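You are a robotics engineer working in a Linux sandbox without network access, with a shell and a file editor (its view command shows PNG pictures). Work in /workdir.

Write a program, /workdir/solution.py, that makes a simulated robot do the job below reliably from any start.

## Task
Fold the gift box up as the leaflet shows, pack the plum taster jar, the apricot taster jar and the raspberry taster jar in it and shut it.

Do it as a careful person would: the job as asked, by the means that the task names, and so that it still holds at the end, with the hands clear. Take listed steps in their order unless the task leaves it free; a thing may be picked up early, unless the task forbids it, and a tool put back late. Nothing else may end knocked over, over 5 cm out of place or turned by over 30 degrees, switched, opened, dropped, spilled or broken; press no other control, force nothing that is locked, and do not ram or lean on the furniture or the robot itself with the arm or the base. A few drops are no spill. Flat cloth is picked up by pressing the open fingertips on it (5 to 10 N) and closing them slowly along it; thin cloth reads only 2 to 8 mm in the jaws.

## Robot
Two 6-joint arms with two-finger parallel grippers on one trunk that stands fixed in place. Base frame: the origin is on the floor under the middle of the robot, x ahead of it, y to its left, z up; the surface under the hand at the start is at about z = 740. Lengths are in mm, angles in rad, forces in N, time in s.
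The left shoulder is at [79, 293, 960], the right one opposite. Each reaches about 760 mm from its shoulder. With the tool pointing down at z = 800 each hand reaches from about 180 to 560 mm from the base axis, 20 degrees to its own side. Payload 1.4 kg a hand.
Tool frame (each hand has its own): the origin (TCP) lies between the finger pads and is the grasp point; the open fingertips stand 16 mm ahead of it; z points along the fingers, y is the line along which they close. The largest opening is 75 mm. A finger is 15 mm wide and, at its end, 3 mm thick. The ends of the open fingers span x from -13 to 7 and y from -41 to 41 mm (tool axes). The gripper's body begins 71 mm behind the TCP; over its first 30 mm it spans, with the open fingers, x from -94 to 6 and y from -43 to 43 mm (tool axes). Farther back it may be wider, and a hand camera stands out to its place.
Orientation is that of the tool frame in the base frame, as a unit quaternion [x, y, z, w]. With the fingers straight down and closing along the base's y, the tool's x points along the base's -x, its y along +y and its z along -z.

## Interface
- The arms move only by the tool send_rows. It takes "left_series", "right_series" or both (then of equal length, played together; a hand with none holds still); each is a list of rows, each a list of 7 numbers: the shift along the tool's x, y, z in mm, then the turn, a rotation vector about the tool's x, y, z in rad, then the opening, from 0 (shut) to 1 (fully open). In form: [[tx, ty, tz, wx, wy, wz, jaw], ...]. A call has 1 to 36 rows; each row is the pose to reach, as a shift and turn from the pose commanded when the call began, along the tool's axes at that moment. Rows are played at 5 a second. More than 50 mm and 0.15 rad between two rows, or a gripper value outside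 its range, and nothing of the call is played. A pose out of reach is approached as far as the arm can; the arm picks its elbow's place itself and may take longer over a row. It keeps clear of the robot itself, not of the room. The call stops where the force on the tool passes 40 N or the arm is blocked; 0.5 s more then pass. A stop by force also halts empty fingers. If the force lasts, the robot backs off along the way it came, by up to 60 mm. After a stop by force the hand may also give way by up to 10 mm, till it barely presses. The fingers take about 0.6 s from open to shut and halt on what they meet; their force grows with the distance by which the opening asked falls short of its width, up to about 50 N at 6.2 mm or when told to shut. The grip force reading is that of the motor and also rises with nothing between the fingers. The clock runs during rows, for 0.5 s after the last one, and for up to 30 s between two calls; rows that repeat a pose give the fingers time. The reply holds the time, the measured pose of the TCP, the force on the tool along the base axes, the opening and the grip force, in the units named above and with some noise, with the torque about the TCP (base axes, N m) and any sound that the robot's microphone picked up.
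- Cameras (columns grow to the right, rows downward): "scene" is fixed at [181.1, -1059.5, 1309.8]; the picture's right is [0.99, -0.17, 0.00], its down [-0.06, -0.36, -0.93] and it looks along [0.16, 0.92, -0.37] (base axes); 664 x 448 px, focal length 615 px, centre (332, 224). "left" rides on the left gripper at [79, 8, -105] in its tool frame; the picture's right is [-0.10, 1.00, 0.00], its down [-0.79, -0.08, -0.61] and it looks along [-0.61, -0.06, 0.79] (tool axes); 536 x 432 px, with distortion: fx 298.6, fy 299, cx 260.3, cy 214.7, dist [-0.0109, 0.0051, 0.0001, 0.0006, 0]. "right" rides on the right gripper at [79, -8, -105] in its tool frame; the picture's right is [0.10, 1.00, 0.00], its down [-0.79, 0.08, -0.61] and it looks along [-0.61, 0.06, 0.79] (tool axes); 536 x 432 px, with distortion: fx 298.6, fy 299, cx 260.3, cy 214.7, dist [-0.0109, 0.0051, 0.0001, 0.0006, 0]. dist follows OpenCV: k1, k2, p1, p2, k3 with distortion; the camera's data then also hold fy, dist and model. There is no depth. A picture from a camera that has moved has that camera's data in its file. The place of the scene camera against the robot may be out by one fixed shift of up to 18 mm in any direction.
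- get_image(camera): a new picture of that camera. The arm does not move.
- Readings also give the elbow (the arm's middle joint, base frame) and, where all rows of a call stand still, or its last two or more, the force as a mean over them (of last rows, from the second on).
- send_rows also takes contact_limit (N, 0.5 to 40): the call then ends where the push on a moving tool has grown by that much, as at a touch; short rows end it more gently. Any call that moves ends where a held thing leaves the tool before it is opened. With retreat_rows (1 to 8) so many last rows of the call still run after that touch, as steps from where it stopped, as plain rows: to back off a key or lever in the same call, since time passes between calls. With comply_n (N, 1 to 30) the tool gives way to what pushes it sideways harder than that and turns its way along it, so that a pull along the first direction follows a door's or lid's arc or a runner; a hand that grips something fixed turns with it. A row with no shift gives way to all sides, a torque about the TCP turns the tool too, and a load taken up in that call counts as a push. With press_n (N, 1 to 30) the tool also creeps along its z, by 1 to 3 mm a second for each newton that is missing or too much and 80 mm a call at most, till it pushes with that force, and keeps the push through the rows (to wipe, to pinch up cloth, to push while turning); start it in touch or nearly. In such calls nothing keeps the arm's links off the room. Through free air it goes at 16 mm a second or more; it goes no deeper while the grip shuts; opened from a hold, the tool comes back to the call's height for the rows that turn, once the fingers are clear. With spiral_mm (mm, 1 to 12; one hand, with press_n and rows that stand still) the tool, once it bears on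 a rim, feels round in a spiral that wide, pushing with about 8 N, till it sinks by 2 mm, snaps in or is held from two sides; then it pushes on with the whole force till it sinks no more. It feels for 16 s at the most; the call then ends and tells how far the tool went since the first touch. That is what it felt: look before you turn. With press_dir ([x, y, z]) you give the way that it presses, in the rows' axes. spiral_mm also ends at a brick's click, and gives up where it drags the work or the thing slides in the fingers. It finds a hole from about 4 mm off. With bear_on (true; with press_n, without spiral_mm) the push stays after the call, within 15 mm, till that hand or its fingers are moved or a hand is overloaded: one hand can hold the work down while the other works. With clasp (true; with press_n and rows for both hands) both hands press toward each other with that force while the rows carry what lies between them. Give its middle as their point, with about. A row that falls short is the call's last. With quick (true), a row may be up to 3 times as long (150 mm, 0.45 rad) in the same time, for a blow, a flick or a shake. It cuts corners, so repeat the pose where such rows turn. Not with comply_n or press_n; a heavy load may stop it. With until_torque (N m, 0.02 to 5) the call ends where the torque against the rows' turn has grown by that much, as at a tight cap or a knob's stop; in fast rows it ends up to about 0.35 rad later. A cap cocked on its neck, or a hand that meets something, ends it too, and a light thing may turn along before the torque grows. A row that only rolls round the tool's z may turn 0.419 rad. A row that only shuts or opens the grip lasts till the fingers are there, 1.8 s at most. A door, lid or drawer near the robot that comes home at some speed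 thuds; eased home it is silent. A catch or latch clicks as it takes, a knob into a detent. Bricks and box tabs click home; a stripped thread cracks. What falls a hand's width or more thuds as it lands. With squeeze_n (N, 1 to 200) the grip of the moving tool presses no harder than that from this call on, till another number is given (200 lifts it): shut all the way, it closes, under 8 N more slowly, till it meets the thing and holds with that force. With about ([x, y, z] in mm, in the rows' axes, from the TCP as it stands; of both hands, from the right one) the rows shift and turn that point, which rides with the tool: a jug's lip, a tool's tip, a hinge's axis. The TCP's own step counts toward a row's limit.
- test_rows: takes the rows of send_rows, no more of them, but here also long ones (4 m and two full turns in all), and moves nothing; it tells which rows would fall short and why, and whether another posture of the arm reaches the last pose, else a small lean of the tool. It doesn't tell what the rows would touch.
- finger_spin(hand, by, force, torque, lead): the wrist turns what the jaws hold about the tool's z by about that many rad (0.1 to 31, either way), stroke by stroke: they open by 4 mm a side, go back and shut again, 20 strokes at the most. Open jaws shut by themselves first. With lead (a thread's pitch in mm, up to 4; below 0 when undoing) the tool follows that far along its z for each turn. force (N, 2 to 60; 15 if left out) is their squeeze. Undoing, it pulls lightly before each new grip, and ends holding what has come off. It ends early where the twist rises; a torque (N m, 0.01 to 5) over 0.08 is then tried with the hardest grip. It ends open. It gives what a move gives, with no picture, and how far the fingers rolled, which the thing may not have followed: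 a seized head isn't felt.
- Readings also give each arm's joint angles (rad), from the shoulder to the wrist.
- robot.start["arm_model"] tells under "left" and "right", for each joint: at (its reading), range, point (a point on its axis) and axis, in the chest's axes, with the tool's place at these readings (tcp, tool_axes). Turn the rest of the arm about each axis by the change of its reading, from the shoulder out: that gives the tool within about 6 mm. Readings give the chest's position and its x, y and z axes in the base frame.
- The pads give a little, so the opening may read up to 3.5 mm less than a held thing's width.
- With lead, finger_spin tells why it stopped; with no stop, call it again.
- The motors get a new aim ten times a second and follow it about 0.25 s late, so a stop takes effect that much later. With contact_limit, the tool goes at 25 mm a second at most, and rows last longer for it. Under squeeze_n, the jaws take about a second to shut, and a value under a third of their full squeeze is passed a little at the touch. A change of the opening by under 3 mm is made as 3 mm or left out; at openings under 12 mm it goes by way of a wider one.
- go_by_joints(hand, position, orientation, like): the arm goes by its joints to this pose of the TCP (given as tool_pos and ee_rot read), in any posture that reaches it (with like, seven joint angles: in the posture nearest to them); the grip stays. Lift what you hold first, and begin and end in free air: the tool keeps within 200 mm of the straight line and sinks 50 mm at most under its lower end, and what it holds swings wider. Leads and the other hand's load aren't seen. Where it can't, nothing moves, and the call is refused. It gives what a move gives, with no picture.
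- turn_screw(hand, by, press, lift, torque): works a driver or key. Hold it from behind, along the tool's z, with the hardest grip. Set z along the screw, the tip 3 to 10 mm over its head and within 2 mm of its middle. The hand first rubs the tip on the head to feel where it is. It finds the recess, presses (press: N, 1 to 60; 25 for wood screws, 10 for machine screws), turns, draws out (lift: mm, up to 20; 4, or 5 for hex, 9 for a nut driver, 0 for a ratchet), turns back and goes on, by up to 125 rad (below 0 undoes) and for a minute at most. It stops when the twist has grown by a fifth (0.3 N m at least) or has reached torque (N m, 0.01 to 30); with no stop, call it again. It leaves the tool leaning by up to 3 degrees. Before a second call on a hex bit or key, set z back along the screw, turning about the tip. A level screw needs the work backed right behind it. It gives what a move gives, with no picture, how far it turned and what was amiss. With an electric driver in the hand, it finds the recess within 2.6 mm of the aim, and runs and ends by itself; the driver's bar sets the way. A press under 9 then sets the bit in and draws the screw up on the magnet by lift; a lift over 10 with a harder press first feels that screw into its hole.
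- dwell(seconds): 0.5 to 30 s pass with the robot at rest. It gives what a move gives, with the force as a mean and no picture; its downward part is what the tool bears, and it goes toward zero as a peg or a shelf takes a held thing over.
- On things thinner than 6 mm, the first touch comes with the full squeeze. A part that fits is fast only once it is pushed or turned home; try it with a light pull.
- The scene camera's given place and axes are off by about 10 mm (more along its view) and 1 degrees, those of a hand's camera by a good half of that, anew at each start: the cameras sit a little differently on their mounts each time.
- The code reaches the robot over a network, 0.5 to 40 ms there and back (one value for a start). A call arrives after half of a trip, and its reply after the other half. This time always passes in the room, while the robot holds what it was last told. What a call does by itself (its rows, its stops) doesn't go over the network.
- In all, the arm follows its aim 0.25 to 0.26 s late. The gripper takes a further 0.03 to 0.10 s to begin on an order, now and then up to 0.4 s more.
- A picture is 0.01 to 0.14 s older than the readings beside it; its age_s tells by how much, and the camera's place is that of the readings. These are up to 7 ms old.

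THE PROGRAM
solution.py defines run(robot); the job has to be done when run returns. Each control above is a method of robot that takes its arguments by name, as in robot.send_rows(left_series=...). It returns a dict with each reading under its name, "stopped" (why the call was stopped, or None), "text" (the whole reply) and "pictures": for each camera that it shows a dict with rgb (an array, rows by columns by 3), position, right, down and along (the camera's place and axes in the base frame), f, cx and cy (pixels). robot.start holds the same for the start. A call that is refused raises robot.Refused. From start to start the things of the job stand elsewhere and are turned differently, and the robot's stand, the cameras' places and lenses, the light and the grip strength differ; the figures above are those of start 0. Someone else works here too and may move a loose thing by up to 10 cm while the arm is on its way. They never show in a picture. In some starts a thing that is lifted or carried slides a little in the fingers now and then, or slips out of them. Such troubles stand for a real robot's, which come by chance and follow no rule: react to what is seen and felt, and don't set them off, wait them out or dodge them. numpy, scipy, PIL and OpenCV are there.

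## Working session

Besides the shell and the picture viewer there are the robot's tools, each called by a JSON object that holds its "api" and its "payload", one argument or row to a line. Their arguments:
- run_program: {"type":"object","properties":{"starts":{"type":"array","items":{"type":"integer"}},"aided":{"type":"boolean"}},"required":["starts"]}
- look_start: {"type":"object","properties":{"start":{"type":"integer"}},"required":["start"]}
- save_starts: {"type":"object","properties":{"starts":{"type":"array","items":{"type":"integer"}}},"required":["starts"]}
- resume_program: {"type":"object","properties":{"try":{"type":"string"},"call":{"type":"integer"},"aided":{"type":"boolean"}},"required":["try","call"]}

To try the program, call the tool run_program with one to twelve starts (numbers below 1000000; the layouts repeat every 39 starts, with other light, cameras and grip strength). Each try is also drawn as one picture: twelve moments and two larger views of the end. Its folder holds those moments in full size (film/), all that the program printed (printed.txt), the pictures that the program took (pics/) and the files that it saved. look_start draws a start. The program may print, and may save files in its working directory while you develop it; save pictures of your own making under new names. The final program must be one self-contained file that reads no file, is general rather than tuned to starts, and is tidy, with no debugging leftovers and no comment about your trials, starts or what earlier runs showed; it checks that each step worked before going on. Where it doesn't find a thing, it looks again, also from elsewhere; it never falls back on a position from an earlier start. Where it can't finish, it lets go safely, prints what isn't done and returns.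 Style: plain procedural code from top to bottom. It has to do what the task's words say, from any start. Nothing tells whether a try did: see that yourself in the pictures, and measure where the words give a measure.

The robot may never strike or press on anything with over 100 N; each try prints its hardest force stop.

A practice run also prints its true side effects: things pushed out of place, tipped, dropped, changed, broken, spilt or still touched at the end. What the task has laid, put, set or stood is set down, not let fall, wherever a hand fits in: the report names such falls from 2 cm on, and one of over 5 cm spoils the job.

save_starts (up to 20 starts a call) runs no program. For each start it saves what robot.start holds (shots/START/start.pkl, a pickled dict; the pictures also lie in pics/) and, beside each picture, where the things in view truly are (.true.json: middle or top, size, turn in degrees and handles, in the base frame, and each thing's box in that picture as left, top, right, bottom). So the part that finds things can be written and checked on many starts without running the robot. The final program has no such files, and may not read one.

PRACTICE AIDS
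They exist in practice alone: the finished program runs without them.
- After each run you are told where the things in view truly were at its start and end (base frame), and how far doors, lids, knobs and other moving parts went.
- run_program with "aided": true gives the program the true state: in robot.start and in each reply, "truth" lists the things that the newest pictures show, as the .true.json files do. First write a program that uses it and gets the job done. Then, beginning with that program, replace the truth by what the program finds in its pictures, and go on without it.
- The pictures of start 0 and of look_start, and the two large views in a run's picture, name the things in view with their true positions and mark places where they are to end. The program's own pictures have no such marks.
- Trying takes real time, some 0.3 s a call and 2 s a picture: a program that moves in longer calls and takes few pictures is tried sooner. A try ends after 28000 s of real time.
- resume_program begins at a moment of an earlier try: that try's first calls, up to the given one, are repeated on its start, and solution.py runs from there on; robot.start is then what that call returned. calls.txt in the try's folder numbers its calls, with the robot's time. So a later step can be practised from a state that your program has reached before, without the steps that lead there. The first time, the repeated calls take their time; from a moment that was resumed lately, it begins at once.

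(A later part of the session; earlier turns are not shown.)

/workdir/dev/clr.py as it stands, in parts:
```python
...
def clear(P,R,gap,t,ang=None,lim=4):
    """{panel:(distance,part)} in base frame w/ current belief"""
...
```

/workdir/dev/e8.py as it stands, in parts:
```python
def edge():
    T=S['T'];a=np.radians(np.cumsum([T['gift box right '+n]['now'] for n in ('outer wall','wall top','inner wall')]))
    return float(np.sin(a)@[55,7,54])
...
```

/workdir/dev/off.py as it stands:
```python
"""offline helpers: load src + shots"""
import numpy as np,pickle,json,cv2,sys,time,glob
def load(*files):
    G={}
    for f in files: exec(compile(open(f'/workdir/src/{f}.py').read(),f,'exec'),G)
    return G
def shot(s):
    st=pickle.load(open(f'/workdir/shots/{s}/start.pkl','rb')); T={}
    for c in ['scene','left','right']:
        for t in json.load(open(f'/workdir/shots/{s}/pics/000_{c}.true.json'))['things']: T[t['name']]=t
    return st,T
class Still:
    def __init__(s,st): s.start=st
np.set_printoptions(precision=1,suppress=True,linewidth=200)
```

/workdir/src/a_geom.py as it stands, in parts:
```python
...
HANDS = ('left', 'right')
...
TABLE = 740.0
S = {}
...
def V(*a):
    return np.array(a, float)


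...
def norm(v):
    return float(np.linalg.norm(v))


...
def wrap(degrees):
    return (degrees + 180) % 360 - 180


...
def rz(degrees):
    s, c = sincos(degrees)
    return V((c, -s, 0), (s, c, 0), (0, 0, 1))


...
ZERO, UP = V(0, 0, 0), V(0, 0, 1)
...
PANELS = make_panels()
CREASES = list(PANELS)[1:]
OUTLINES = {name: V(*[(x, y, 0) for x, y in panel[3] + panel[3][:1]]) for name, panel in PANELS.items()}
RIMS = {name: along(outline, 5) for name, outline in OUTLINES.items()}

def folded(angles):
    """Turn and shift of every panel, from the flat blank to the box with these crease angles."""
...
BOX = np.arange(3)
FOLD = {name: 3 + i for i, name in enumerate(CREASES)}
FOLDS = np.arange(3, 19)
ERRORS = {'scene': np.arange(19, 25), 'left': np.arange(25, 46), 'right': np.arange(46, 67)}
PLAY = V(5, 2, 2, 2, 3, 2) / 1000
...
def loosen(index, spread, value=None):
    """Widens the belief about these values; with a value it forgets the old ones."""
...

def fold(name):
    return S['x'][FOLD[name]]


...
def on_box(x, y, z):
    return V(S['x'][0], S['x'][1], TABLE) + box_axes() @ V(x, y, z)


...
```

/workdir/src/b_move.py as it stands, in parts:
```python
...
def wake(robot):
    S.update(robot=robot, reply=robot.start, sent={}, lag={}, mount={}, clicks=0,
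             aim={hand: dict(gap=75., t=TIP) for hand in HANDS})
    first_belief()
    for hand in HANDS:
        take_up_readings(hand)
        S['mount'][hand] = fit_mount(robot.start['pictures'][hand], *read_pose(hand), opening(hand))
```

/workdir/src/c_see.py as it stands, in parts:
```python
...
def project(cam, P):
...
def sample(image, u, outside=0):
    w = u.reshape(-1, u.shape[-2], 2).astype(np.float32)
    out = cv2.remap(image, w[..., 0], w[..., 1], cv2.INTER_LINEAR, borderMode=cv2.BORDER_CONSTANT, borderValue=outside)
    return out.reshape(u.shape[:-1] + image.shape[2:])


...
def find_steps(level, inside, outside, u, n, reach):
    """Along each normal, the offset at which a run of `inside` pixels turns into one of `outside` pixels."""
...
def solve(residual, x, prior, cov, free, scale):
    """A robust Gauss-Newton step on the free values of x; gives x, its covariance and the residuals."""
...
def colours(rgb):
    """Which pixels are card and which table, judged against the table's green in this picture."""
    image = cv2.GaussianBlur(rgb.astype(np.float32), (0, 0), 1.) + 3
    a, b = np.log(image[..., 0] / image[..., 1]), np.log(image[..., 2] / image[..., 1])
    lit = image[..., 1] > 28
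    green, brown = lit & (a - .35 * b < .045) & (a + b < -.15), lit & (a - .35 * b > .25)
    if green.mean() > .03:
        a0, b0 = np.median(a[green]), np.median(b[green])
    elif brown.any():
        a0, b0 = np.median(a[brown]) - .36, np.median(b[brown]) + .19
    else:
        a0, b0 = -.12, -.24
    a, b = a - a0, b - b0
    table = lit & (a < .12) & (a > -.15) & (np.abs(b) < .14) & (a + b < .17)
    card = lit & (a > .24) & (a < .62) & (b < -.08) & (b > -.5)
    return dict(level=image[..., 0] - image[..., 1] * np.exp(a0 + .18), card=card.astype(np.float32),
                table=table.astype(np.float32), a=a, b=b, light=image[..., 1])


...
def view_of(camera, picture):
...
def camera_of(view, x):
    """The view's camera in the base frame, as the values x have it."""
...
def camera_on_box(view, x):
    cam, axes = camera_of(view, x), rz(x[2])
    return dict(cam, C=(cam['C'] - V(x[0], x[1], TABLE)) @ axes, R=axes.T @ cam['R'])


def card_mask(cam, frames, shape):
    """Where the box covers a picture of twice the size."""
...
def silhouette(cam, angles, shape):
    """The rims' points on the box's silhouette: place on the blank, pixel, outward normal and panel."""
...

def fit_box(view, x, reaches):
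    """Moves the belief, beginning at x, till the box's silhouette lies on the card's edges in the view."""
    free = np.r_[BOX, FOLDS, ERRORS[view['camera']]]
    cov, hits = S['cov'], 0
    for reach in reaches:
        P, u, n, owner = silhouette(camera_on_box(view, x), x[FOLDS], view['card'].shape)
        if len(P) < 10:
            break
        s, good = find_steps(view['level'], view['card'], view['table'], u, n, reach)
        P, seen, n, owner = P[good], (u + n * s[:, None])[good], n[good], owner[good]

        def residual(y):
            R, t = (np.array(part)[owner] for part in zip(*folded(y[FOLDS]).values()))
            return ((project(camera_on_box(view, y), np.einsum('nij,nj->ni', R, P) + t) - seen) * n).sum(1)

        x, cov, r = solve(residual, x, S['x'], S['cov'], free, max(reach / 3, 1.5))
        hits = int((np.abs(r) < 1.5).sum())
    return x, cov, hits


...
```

View /tmp/a.jpg

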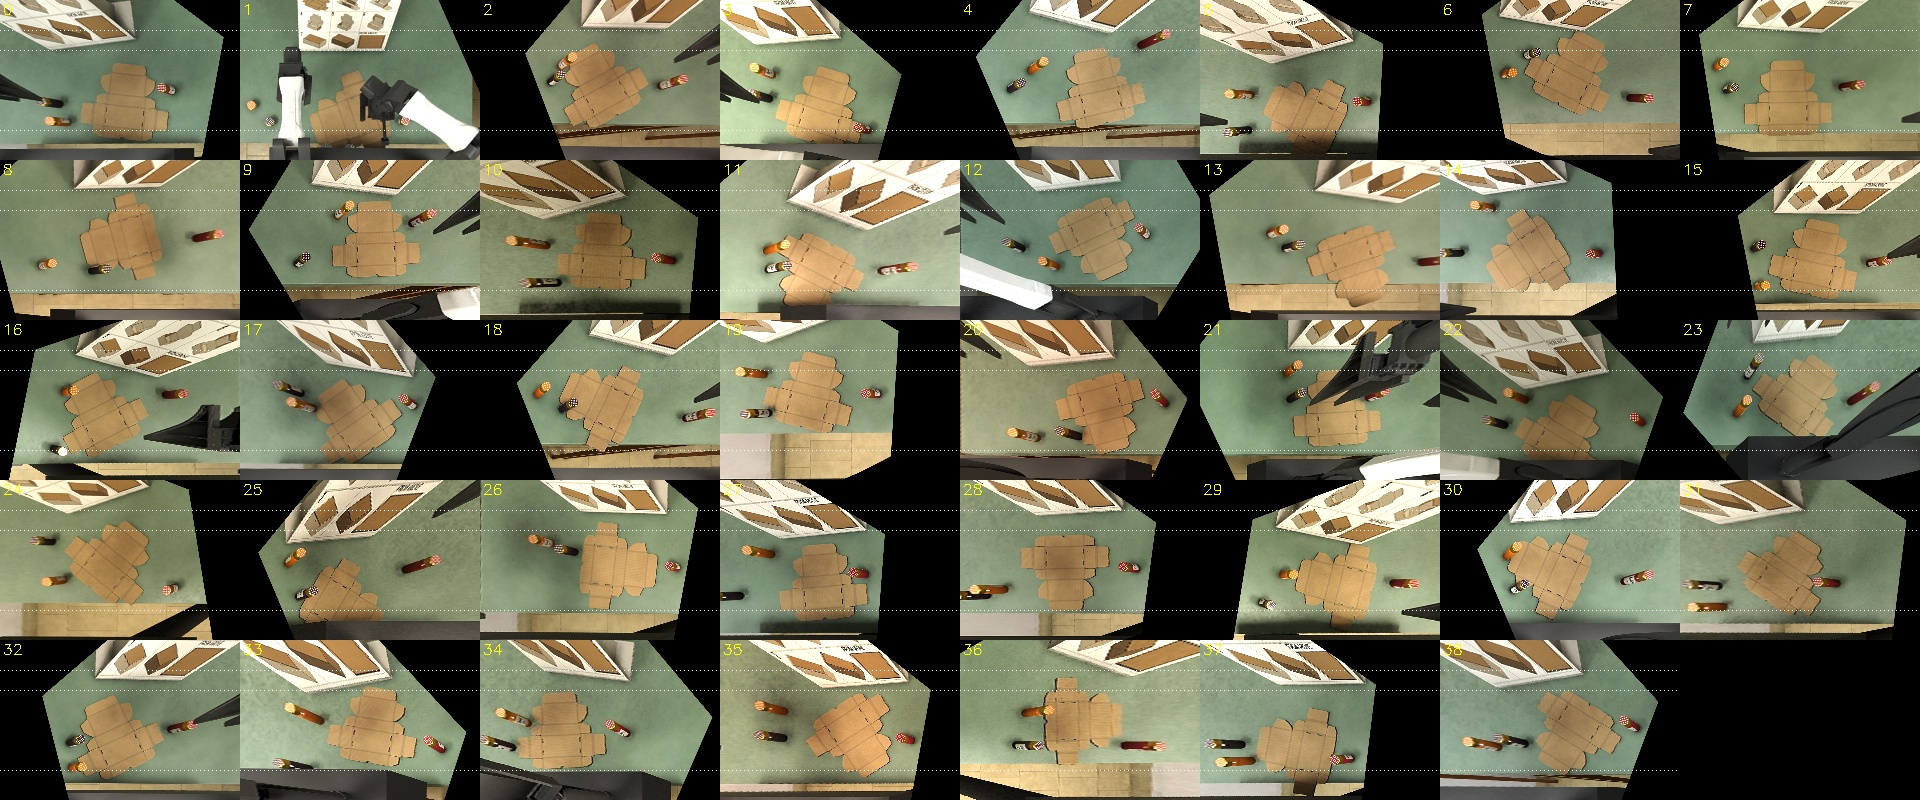

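```bash
cd /workdir
cp src/c_see.py dev/c_see_old.py; python3 - <<'E'
s=open('src/c_see.py').read()
i=s.index('def fit_box')
s=s[:i]+'''def rim_errors(view, x, P, owner, seen, n):
    R, t = (np.array(part)[owner] for part in zip(*folded(x[FOLDS]).values()))
    return ((project(camera_on_box(view, x), np.einsum('nij,nj->ni', R, P) + t) - seen) * n).sum(1)


def fit_box(views, x, reaches):
    """Moves the belief, beginning at x, till the box's silhouette lies on the card's edges; counts the points that do."""
    free = np.concatenate([BOX, FOLDS] + [ERRORS[view['camera']] for view in views])
    for view in views:
        if view['camera'] in HANDS:
            loosen(ERRORS[view['camera']][15:], PLAY, 0)
    for reach in reaches:
        edges = []
        for view in views:
            P, u, n, owner = silhouette(camera_on_box(view, x), x[FOLDS], view['card'].shape)
            if len(P):
                s, good = find_steps(view['level'], view['card'], view['table'], u, n, reach)
                edges.append((view, P[good], owner[good], (u + n * s[:, None])[good], n[good]))
        if sum(len(edge[1]) for edge in edges) < 15:
            return 0
        x, cov, r = solve(lambda y: np.concatenate([rim_errors(view, y, *edge) for view, *edge in edges]),
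                          x, S['x'], S['cov'], free, max(reach / 3, 1.5))
    S['x'], S['cov'] = x, cov
    return int((np.abs(r) < 1.5).sum())


def evidence(view):
    """At half size, what each pixel costs if the box covers it: table speaks against it, card over the table for it."""
    cam = camera_of(view, S['x'])
    v, u = np.mgrid[:view['card'].shape[0]:2, :view['card'].shape[1]:2]
    rays = np.dstack([(np.dstack([u, v]) - cam['c']) / cam['f'], np.ones(u.shape)]) @ cam['R'].T
    hit = cam['C'] + rays * ((TABLE - cam['C'][2]) / np.minimum(rays[..., 2:], -1e-3))
    over_table = (hit[..., 0] > S['near']) & (hit[..., 0] < S['far']) & (np.abs(hit[..., 1]) < 750)
    return cam, 1.5 * view['table'][::2, ::2] - view['card'][::2, ::2] * over_table


def misfit(proofs, x):
    panels = [(OUTLINES[name] + 1.5 * UP) @ R.T + t for name, (R, t) in folded(x[FOLDS]).items()]
    corners, ends = np.vstack(panels) @ rz(x[2]).T + V(x[0], x[1], TABLE), np.cumsum([len(panel) for panel in panels])
    cost = 0
    for cam, price in proofs:
        mask = np.zeros(price.shape, np.uint8)
        for polygon in np.split(np.round(project(cam, corners) * 2).astype(np.int32), ends[:-1]):
            cv2.fillPoly(mask, [polygon], 1, shift=2)
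        cost += price[mask > 0].sum()
    return cost


def match_pose(proofs, x, step):
    """Shifts and turns the box in ever smaller steps to where it covers card and no table."""
    best = misfit(proofs, x)
    while step > 1.5:
        trials = [x + sign * size * (np.arange(len(x)) == i) for i, size in enumerate((step, step, step / 2.5)) for sign in (-1, 1)]
        costs = [misfit(proofs, trial) for trial in trials]
        if min(costs) < best:
            x, best = trials[np.argmin(costs)], min(costs)
        else:
            step /= 2
    return x


def match_fold(proofs, x, name):
    """Tries all angles of a crease; where the pictures do not tell, it stays near the believed one."""
    changes = np.arange(-120, 121, 4)
    changes = changes[(fold(name) + changes > -25) & (fold(name) + changes < 135)]
    trials = [np.where(np.arange(len(x)) == FOLD[name], fold(name) + change, x) for change in changes]
    return trials[np.argmin([misfit(proofs, trial) for trial in trials] + 6 * np.sqrt(np.abs(changes)))]


def calibrate_by(view):
    """Learns from one view of the flat blank, whose camera may still be far off."""
    return fit_box([view], match_pose([evidence(view)], S['x'], 16), (20, 12, 6, 3, 2))


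def find_blank(views):
    proofs = [evidence(view) for view in views]
    starts = [np.r_[V(400, 0) - (rz(yaw) @ HUB)[:2], yaw, S['x'][3:]] for yaw in range(0, 360, 30)]
    best = min((match_pose(proofs, x, 48) for x in starts), key=lambda x: misfit(proofs, x))
    loosen(BOX, V(25, 25, 5), best[BOX])
    return sum(calibrate_by(view) for view in views)


def find_box(views, expected):
    """Finds the box's pose and all its angles; `expected` has the angles that the last step should have left."""
    for name, angle in expected.items():
        loosen(FOLD[name], 1, angle)
    proofs, x = [evidence(view) for view in views], S['x']
    for step in (24, 4):
        x = match_pose(proofs, x, step)
        for name in expected:
            x = match_fold(proofs, x, name)
    loosen(BOX, V(6, 6, 3), x[BOX])
    for name in CREASES:
        loosen(FOLD[name], 7 if name in expected else 3 if fold(PANELS[name][0] if 'ear' in name else name) > 6 else .5,
               x[FOLD[name]] if name in expected else None)
    return fit_box(views, S['x'], (10, 6, 3, 2))


def grid(centre, half, step):
    x, y = np.mgrid[-half[0]:half[0] + 1:step, -half[1]:half[1] + 1:step]
    return np.dstack([x + centre[0], y + centre[1], np.full(x.shape, TABLE)])


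ROOM = grid((500, 0), (400, 700), 5)


def cell(points):
    index = np.round((points[..., :2] - ROOM[0, 0, :2]) / 5).astype(int)
    return np.clip(index[..., 0], 0, ROOM.shape[0] - 1), np.clip(index[..., 1], 0, ROOM.shape[1] - 1)


def map_table(views, blank=True):
    """Finds the table's near edge and how far each place of it lies from what stands at its back."""
    free = np.uint8(sum(sample(view['table'], project(camera_of(view, S['x']), ROOM)) for view in views) > .5)
    free = cv2.morphologyEx(free, cv2.MORPH_OPEN, np.ones((3, 3)))
    S['near'], S['far'] = ROOM[np.argmax(free.mean(1) > .12), 0, 0], 700
    if blank:
        for outline in OUTLINES.values():
            cv2.fillPoly(free, [np.int32(cell(V(*[on_box(*point) for point in outline]))).T[:, ::-1].copy()], 1)
        free = cv2.morphologyEx(free, cv2.MORPH_CLOSE, np.ones((15, 15)))
        S['free'], blocked = free, (free == 0) & (ROOM[..., 0] > 480) & (np.abs(ROOM[..., 1]) < 300)
        blocked[-1] = True
        S['room'], S['far'] = 5 * cv2.distanceTransform(np.uint8(~blocked), cv2.DIST_L2, 5), ROOM[blocked][:, 0].min()


def jar_scores(views, places, floor=0):
    """How well a jar fits at each place of a grid: neither table nor box where it would stand, and these all round it."""
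    step = places[1, 0, 0] - places[0, 0, 0]
    r = np.linalg.norm(grid((0, 0), (30, 30), step)[..., :2], axis=2)
    disc, ring, score = np.float32(r < 21 - step / 2), np.float32((r > 22 + step / 2) & (r <= 30)), 0
    for view in views:
        box = card_mask(camera_on_box(view, S['x']), folded(S['x'][FOLDS]), view['card'].shape)[::2, ::2]
        ground = np.maximum(view['table'], view['card'] * cv2.dilate(box, np.ones((7, 7))))
        cuts = [project(camera_of(view, S['x']), places + (floor + z) * UP) for z in (2, 19, 36)]
        thing, bare, around = (cv2.filter2D(sum(sample(image, u) for u in cuts) / 3, -1, shape / shape.sum())
                               for image, shape in ((1 - ground, disc), (ground, disc), (ground, ring)))
        score = score + thing * around - bare
    return score


def find_jars(views):
    """The places of the jars that stand on the table."""
    score, jars = jar_scores(views, ROOM) * (ROOM[..., 0] > S['near'] + 10), []
    while score.max() > .4 and len(jars) < 5:
        jars.append(ROOM.reshape(-1, 3)[score.argmax()]); SC.append(score.max())
        score[np.linalg.norm(ROOM - jars[-1], axis=2) < 42] = 0
    return jars
SC=[]
'''
s=s.replace("def fold(name)","def fold(name)")
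open('src/c_see.py','w').write(s)
s=open('src/a_geom.py').read()
s=s.replace("RIMS = {name","HUB = V(0, 50, 0)\nRIMS = {name")
s=s.replace("    return S['x'][FOLD[name]]","    return S['x'][FOLD[name]]")
open('src/a_geom.py','w').write(s)
E
cat > /tmp/r2.py <<'E'
exec(open('/workdir/dev/off.py').read())
G=load('a_geom','b_move','c_see'); globals().update({k:v for k,v in G.items() if k[:2]!='__'})
ims=[]
for s in range(int(sys.argv[1]),39,2):
    t0=time.time()
    st,T=shot(s); wake(Still(st)); b=T['gift box']; tp=V(*b['centre'][:2],b['yaw'])
    vs=[view_of(c,st['pictures'][c]) for c in ('scene','left','right')]
    map_table(vs,False); n0=S['near']; n=find_blank(vs); e=S['x'][:3]-tp; e[2]=wrap(e[2]); map_table(vs)
    SC.clear(); J=find_jars(vs); tj=[V(*t['centre'][:2]) for k,t in T.items() if 'jar' in k]
    print(s,n,e,'near',n0,S['near'],S['far'],'jars',' '.join(f"{min(norm(j[:2]-t) for t in tj):.0f}:{c:.2f}" for j,c in zip(J,SC)),f'{time.time()-t0:.0f}s',flush=True)
E
python3 /tmp/r2.py 0 > /tmp/o0 2>&1 & python3 /tmp/r2.py 1 > /tmp/o1 2>&1; wait; cat /tmp/o0 /tmp/o1 | sort -n
```

```text
0 616 [2.1 1.6 0.1] near 175.0 190.0 665.0 jars 4:1.22 5:1.06 3:0.69 288:0.50 344:0.49 1s
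1 453 [-0.5 -3.7  0.7] near 190.0 185.0 645.0 jars 8:1.17 2:0.93 384:0.93 2:0.87 379:0.56 1s
2 690 [ 2.4 -3.9  0.3] near 265.0 280.0 765.0 jars 6:1.54 5:0.98 5:0.78 300:0.54 255:0.50 2s
3 630 [2.8 0.9 0.7] near 185.0 185.0 590.0 jars 4:1.42 1:1.38 4:1.20 183:0.82 376:0.46 1s
4 736 [-1.4  4.9 -0.6] near 270.0 275.0 755.0 jars 9:1.21 8:1.17 10:0.73 181:0.50 2s
5 506 [-0.5  3.5 -0.4] near 135.0 140.0 605.0 jars 6:1.17 5:0.99 323:0.73 8:0.71 211:0.70 2s
6 769 [ 0.5  0.1 -0.4] near 275.0 285.0 765.0 jars 3:1.13 1:1.06 4:0.97 2s
7 662 [ 2.6 -1.4 -0.3] near 245.0 240.0 750.0 jars 2:1.26 5:1.06 9:0.81 313:0.55 245:0.52 1s
8 577 [ 0.5  0.5 -0.1] near 240.0 235.0 765.0 jars 3:1.23 3:1.06 1:1.03 1s
9 764 [ 3.  -2.1 -0.2] near 285.0 275.0 740.0 jars 4:1.21 8:0.93 9:0.92 188:0.59 2s
10 652 [ 2.1  2.7 -0.6] near 105.0 145.0 630.0 jars 2:1.13 6:0.93 1:0.90 150:0.77 407:0.41 1s
11 503 [-0.3 -0.5 -0.1] near 135.0 145.0 580.0 jars 3:1.32 7:1.03 6:0.65 237:0.54 285:0.49 1s
12 731 [ 2.  -2.3 -0.1] near 255.0 270.0 760.0 jars 2:1.74 4:1.47 6:0.83 318:0.57 441:0.41 1s
13 565 [ 2.7 -4.3  0.1] near 275.0 285.0 710.0 jars 4:1.15 3:0.90 5:0.89 335:0.44 1s
14 538 [-1.1  4.9  0.6] near 270.0 285.0 635.0 jars 10:1.18 8:1.06 5:1.01 92:0.70 272:0.42 1s
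15 711 [ 1.6 -1.7 -0.2] near 190.0 190.0 640.0 jars 1:1.40 4:1.30 1:1.02 216:0.50 225:0.50 2s
16 690 [ 1.4 -2.7  0.1] near 180.0 185.0 630.0 jars 2:1.21 11:0.72 3:0.55 212:0.51 225:0.40 1s
17 546 [ 1.7 -1.8  0. ] near 180.0 190.0 630.0 jars 6:1.14 1:1.09 2:1.06 269:0.40 1s
18 702 [ 3.1 -0.1  0. ] near 285.0 285.0 740.0 jars 2:1.56 4:1.02 6:0.59 408:0.44 1s
19 796 [ 0.5  0.4 -0.1] near 315.0 330.0 610.0 jars 4:1.25 2:1.17 2:0.56 180:0.46 380:0.43 3s
20 682 [ 1.  -2.7  0. ] near 230.0 230.0 675.0 jars 1:1.23 3:1.13 5:0.92 479:0.53 351:0.51 1s
21 555 [ 2.   0.3 -0.6] near 215.0 230.0 760.0 jars 3:1.73 4:0.94 2:0.82 152:0.74 258:0.42 2s
22 544 [ 4.2 -3.2  0. ] near 210.0 210.0 575.0 jars 4:1.39 1:1.18 75:0.80 9:0.74 325:0.70 1s
23 586 [4.1 1.4 0.4] near 290.0 285.0 795.0 jars 4:1.15 2:0.99 3:0.69 332:0.47 48:0.42 2s
24 770 [ 2.4  0.7 -0.4] near 290.0 280.0 765.0 jars 4:1.57 8:1.19 3:1.12 191:0.44 2s
25 427 [1.9 5.2 1.1] near 210.0 210.0 595.0 jars 9:1.61 4:1.29 12:0.98 109:0.71 270:0.70 1s
26 603 [ 0.1 -3.9  0.2] near 225.0 235.0 740.0 jars 2:1.69 6:1.13 12:0.96 2s
27 723 [-0.2 -0.5 -0.6] near 115.0 145.0 580.0 jars 2:1.46 1:1.10 1:0.82 123:0.47 236:0.45 2s
28 784 [2.7 3.5 0.7] near 225.0 240.0 735.0 jars 7:1.14 5:0.95 0:0.94 430:0.44 2s
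29 574 [ 1.4 -0.4  0.1] near 130.0 140.0 600.0 jars 0:1.18 2:1.03 5:0.91 285:0.64 250:0.47 2s
30 741 [2.4 4.5 0.1] near 205.0 195.0 695.0 jars 6:1.24 9:1.09 6:1.05 392:0.53 184:0.51 2s
31 725 [3.6 4.9 0.6] near 190.0 190.0 705.0 jars 5:1.15 8:1.10 8:1.03 328:0.71 425:0.41 1s
32 727 [-0.3  1.5 -0.3] near 165.0 185.0 700.0 jars 4:1.65 1:1.03 365:0.53 260:0.49 7:0.44 1s
33 766 [ 2.7 -3.9 -0.3] near 220.0 210.0 650.0 jars 5:1.21 9:0.87 161:0.51 413:0.46 442:0.44 1s
34 687 [ 4.4  8.3 -0.4] near 200.0 195.0 710.0 jars 11:1.33 8:1.10 6:0.83 296:0.52 374:0.45 1s
35 619 [ 0.5  5.6 -0. ] near 190.0 190.0 665.0 jars 3:1.13 6:1.04 5:0.60 1s
36 660 [ 2.8  0.4 -0.1] near 285.0 285.0 745.0 jars 1:1.18 2:1.12 1:0.92 366:0.56 1s
37 616 [2.2 1.5 0.9] near 185.0 185.0 685.0 jars 6:1.17 6:1.14 4:1.10 373:0.51 426:0.43 1s
38 745 [2.1 1.3 0.5] near 230.0 230.0 670.0 jars 3:1.13 2:1.10 1:0.97 399:0.55 454:0.44 1s
```

```bash
cd /workdir; cat > /tmp/r3.py <<'E'
exec(open('/workdir/dev/off.py').read())
G=load('a_geom','b_move','c_see'); globals().update({k:v for k,v in G.items() if k[:2]!='__'})
rows=[];st_={}
for s in range(0,39,3):
    st,T=shot(s); col=[]
    for c in ('scene','left','right'):
        v=view_of('scene',st['pictures'][c])
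        th={t['name']:t for t in json.load(open(f'/workdir/shots/{s}/pics/000_{c}.true.json'))['things']}
        for n in ('plum','apricot','raspberry'):
            if (c,n) in (('left','raspberry'),('right','plum'),('right','apricot')): continue
            t=th.get(n+' taster jar'); im=np.zeros((96,96,3),np.uint8)
            if t:
                k=[k for k in t if 'box' in k][0]; l,tp,r,b=t[k]; cx,cy,h=(l+r)/2,(tp+b)/2,max(r-l,b-tp)*.7
                im=cv2.resize(cv2.getRectSubPix(v['rgb'],(int(2*h),int(2*h)),(cx,cy)),(96,96),interpolation=cv2.INTER_CUBIC)[...,::-1]
            col.append(im)
    rows.append(np.vstack(col))
cv2.imwrite('/tmp/a.jpg',np.hstack(rows))
E
python3 /tmp/r3.py
```

```text
Traceback (most recent call last):
  File "/tmp/r3.py", line 13, in <module>
    k=[k for k in t if 'box' in k][0]; l,tp,r,b=t[k]; cx,cy,h=(l+r)/2,(tp+b)/2,max(r-l,b-tp)*.7
      ~~~~~~~~~~~~~~~~~~~~~~~~~~~~^^^
IndexError: list index out of range
```

View /tmp/a.jpg

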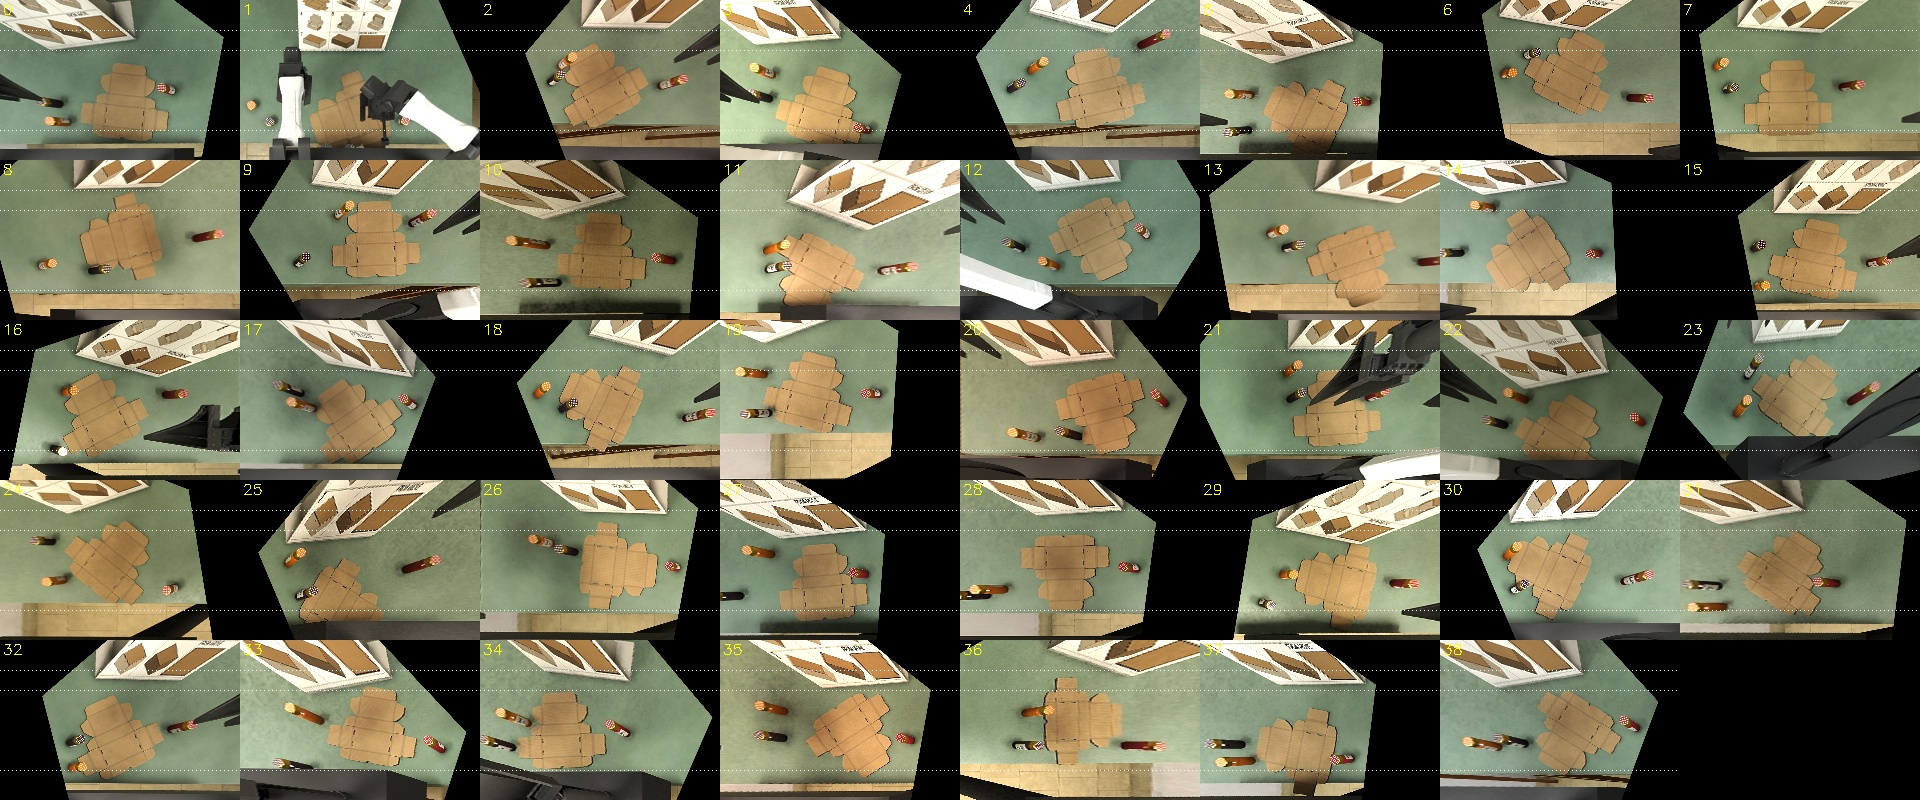

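```bash
cd /workdir; python3 -c "
import json;print([t for t in json.load(open('shots/0/pics/000_left.true.json'))['things'] if 'plum' in t['name']])"; sed -i "s/k=\[k for k in t if 'box' in k\]\[0\]/k=[k for k in t if isinstance(t[k],list) and len(t[k])==4][0]/" /tmp/r3.py; rm /tmp/a.jpg; python3 /tmp/r3.py
```

```text
[{'name': 'plum taster jar', 'centre': [383.0, 301.0, 758.0], 'size': [43.0, 43.0, 37.0], 'yaw': 151.0, 'tilt': 0, 'foot_top_z': [740.0, 777.0], 'box': [350, 82, 405, 137]}]Traceback (most recent call last):
  File "/tmp/r3.py", line 13, in <module>
    k=[k for k in t if isinstance(t[k],list) and len(t[k])==4][0]; l,tp,r,b=t[k]; cx,cy,h=(l+r)/2,(tp+b)/2,max(r-l,b-tp)*.7
      ~~~~~~~~~~~~~~~~~~~~~~~~~~~~~~~~~~~~~~~~~~~~~~~~~~~~~~~~^^^
IndexError: list index out of range
```

View /tmp/a.jpg

```text
The path /tmp/a.jpg does not exist. Please provide a valid path.
```

```bash
cd /workdir; sed -i "s/            if t:/            if t and 'box' in t:/" /tmp/r3.py; python3 /tmp/r3.py
```

```text
(no output)
```

View /tmp/a.jpg

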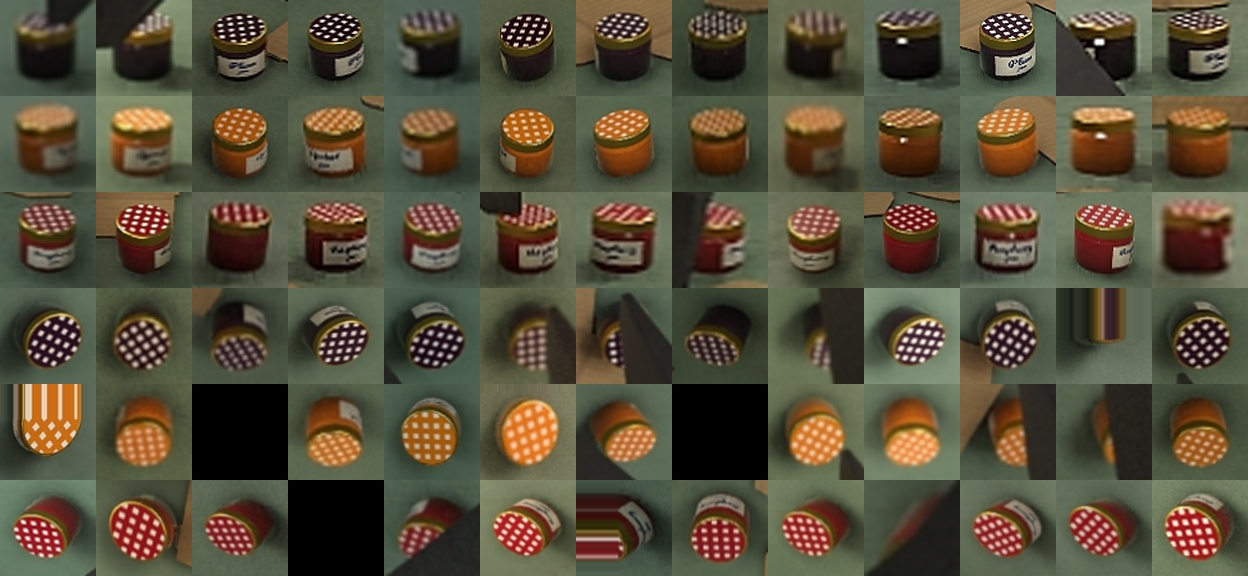

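```bash
cd /workdir; cat > /tmp/r4.py <<'E'
exec(open('/workdir/dev/off.py').read())
G=load('a_geom','b_move','c_see'); globals().update({k:v for k,v in G.items() if k[:2]!='__'})
out=[]
for s in range(39):
    st,T=shot(s); wake(Still(st)); b=T['gift box']; tp=V(*b['centre'][:2],b['yaw'])
    vs=[view_of(c,st['pictures'][c]) for c in ('scene','left','right')]
    map_table(vs,False); n=find_blank(vs); map_table(vs)
    SC.clear(); J=find_jars(vs); tj={k[:4]:V(*t['centre'][:2]) for k,t in T.items() if 'jar' in k}
    out.append((s,{k:v for k,v in S.items() if k not in('robot','reply')},[{k:v[k] for k in v if k in('camera','rgb','lens','q')} for v in vs],tj))
    sc=[jar_scores([v],ROOM) for v in vs]
    for j in J:
        k=min(tj,key=lambda k:norm(tj[k]-j[:2])); k=k if norm(tj[k]-j[:2])<20 else 'FALSE'
        for v,c in zip(vs,sc):
            if c[cell(j)]>.3:
                g=grid(j,(14,14),2); u=project(camera_of(v,S['x']),g+35*UP)
                print(k,v['camera'][0],s,f"{c[cell(j)]:.2f} {np.median(sample(v['a'],u)):.2f} {np.median(sample(v['b'],u)):.2f} {np.median(sample(v['light'],u)):.0f} {sample(v['card'],u).mean():.2f}")
pickle.dump(out,open('/tmp/shots.pkl','wb'))
E
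python3 /tmp/r4.py > /tmp/o0; python3 - <<'E'
import numpy as np
R=[l.split() for l in open('/tmp/o0')]
for k in ('plum','apri','rasp','FALSE'):
  for c in ('s','lr'):
    a=np.array([list(map(float,r[3:])) for r in R if r[0]==k and r[1] in c])
    print(k,c,len(a)); print(np.percentile(a,[0,10,50,90,100],axis=0).T.round(2)[1:].tolist())
E
```

```text
plum s 38
[[0.16, 0.24, 0.29, 0.34, 0.49], [0.0, 0.07, 0.15, 0.24, 0.33], [48.0, 74.7, 91.5, 115.3, 205.0], [0.0, 0.01, 0.06, 0.19, 0.28]]
plum lr 43
[[0.21, 0.27, 0.36, 0.46, 0.56], [0.05, 0.15, 0.23, 0.31, 0.38], [31.0, 47.2, 65.0, 85.2, 110.0], [0.0, 0.01, 0.02, 0.07, 0.13]]
apri s 33
[[0.34, 0.41, 0.49, 0.57, 0.62], [-0.67, -0.49, -0.26, -0.18, -0.12], [91.0, 105.4, 133.0, 146.4, 173.0], [0.32, 0.48, 0.93, 0.98, 0.99]]
apri lr 47
[[0.19, 0.5, 0.53, 0.58, 0.65], [-0.81, -0.59, -0.37, -0.29, 0.1], [40.0, 97.2, 123.0, 141.4, 165.0], [0.16, 0.29, 0.69, 0.95, 0.99]]
rasp s 38
[[0.45, 0.48, 0.61, 0.91, 1.08], [-0.14, -0.07, 0.12, 0.19, 0.2], [53.0, 63.7, 90.0, 109.0, 125.0], [0.01, 0.01, 0.07, 0.39, 0.51]]
rasp lr 33
[[0.54, 0.68, 0.87, 1.09, 1.16], [-0.01, 0.15, 0.19, 0.23, 0.25], [51.0, 56.4, 72.0, 84.2, 89.0], [0.0, 0.0, 0.02, 0.06, 0.31]]
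FALSE s 3
[[0.19, 0.19, 0.2, 0.23, 0.24], [0.05, 0.06, 0.12, 0.12, 0.12], [36.0, 52.4, 118.0, 163.6, 175.0], [0.0, 0.0, 0.0, 0.29, 0.36]]
FALSE lr 26
[[0.15, 0.16, 0.19, 0.29, 0.33], [-0.09, -0.04, 0.1, 0.15, 0.16], [40.0, 65.5, 141.0, 187.5, 226.0], [0.0, 0.0, 0.0, 0.48, 0.51]]
```

```bash
cd /workdir; python3 - <<'E'
s=open('src/c_see.py').read()
s=s.replace("""                table=table.astype(np.float32), a=a, b=b, light=image[..., 1])""","""                table=table.astype(np.float32), jam=cv2.blur(np.float32(a + np.maximum(b, 0) > .42), (5, 5)))""")
i=s.index("        thing, bare, around =")
s=s[:i]+'''        thing, jam, bare, around = (cv2.filter2D(sum(sample(image, u) for u in cuts) / 3, -1, shape / shape.sum()) for image, shape
                                    in ((1 - ground, disc), (view['jam'] * (1 - ground), disc), (ground, disc), (ground, ring)))
        score = score + thing * around * np.minimum(3 * jam, 1) - bare / 2
    return score


def find_jars(views):
    """The places of the jars that stand on the table."""
    score, jars = jar_scores(views, ROOM) * (ROOM[..., 0] > S['near'] + 10), []
    while score.max() > .2 and len(jars) < 5:
        jars.append(ROOM.reshape(-1, 3)[score.argmax()]); SC.append(score.max())
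        score[np.linalg.norm(ROOM - jars[-1], axis=2) < 42] = 0
    return jars
SC=[]
'''
open('src/c_see.py','w').write(s)
E
cat > /tmp/r5.py <<'E'
exec(open('/workdir/dev/off.py').read())
G=load('a_geom','b_move','c_see'); globals().update({k:v for k,v in G.items() if k[:2]!='__'})
for s,s_,vs,tj in pickle.load(open('/tmp/shots.pkl','rb')):
    S.update(s_); vs=[dict(v,**colours(v['rgb'])) for v in vs]
    SC.clear(); J=find_jars(vs); o=''
    for j,c in zip(J,SC):
        k=min(tj,key=lambda k:norm(tj[k]-j[:2])); d=norm(tj[k]-j[:2]); o+=f" {k[0]}{c:.2f}" if d<20 else f" F{c:.2f}{j[:2].astype(int)}"
    print(s,o,end=' |')
E
python3 /tmp/r5.py
```

```text
0  p1.24 r1.06 a0.69 F0.29[720 -55] F0.23[705  35] |1  a1.17 p0.94 r0.92 F0.74[ 670 -100] F0.32[655 -60] |2  p1.55 a1.08 r0.78 |3  p1.46 a1.38 r1.22 F0.24[725  25] |4  p1.22 a1.19 r0.74 F0.39[ 690 -330] F0.22[575 220] |5  r1.17 a0.99 p0.68 F0.24[680 -70] F0.23[ 705 -145] |6  p1.14 r1.06 a0.94 F0.36[765 -85] F0.28[775 -35] |7  p1.23 a0.97 r0.81 F0.41[755 -85] F0.22[740 -45] |8  r1.23 p1.15 a1.03 F0.23[ 780 -155] F0.20[ 795 -195] |9  p1.22 r0.93 a0.92 F0.34[ 615 -295] F0.32[ 745 -155] |10  r1.13 a0.91 p0.74 F0.31[ 730 -115] F0.24[705 -30] |11  r1.04 p0.94 a0.75 |12  a1.74 p1.36 r0.84 F0.25[ 555 -305] |13  r0.89 a0.89 p0.88 F0.27[ 395 -545] F0.22[ 400 -590] |14  p1.21 a1.06 r1.01 |15  p1.44 a1.30 r1.02 F0.26[ 650 -270] |16  a1.31 r0.56 p0.33 F0.31[ 640 -155] F0.27[650 -80] |17  a1.13 r1.09 p0.97 F0.22[ 630 -175] F0.20[230 655] |18  p1.53 a0.99 r0.54 F0.25[ 420 -465] F0.25[ 745 -330] |19  a1.17 p1.14 r0.56 |20  p1.26 r1.13 a0.93 F0.28[ 720 -160] |21  p1.74 a0.90 r0.83 |22  a1.39 p1.21 r0.72 F0.28[ 655 -225] |23  a0.99 p0.79 r0.61 F0.27[830 -65] F0.21[ 900 -200] |24  a1.57 r1.12 p0.86 |25  a1.61 p1.26 r0.98 F0.21[635 -10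] F0.20[ 485 -245] |26  p1.57 r1.13 a0.82 F0.23[610 280] |27  a1.46 p1.14 r0.58 |28  r1.14 p0.98 a0.94 |29  r1.03 p1.03 a0.94 |30  p1.27 a1.17 r1.06 |31  a1.15 r1.10 p0.55 |32  p1.66 r1.03 a0.49 F0.49[ 715 -275] F0.31[ 745 -305] |33  r1.21 a0.76 F0.28[515 225] p0.27 F0.26[ 725 -145] |34  a1.35 p1.07 r0.84 |35  r1.13 p1.08 a0.61 F0.31[560 315] |36  a1.28 p1.05 r0.92 |37  r1.17 p1.16 a1.11 |38  r1.13 p1.12 a0.97 F0.28[745 -90] F0.23[790 -85] |
```

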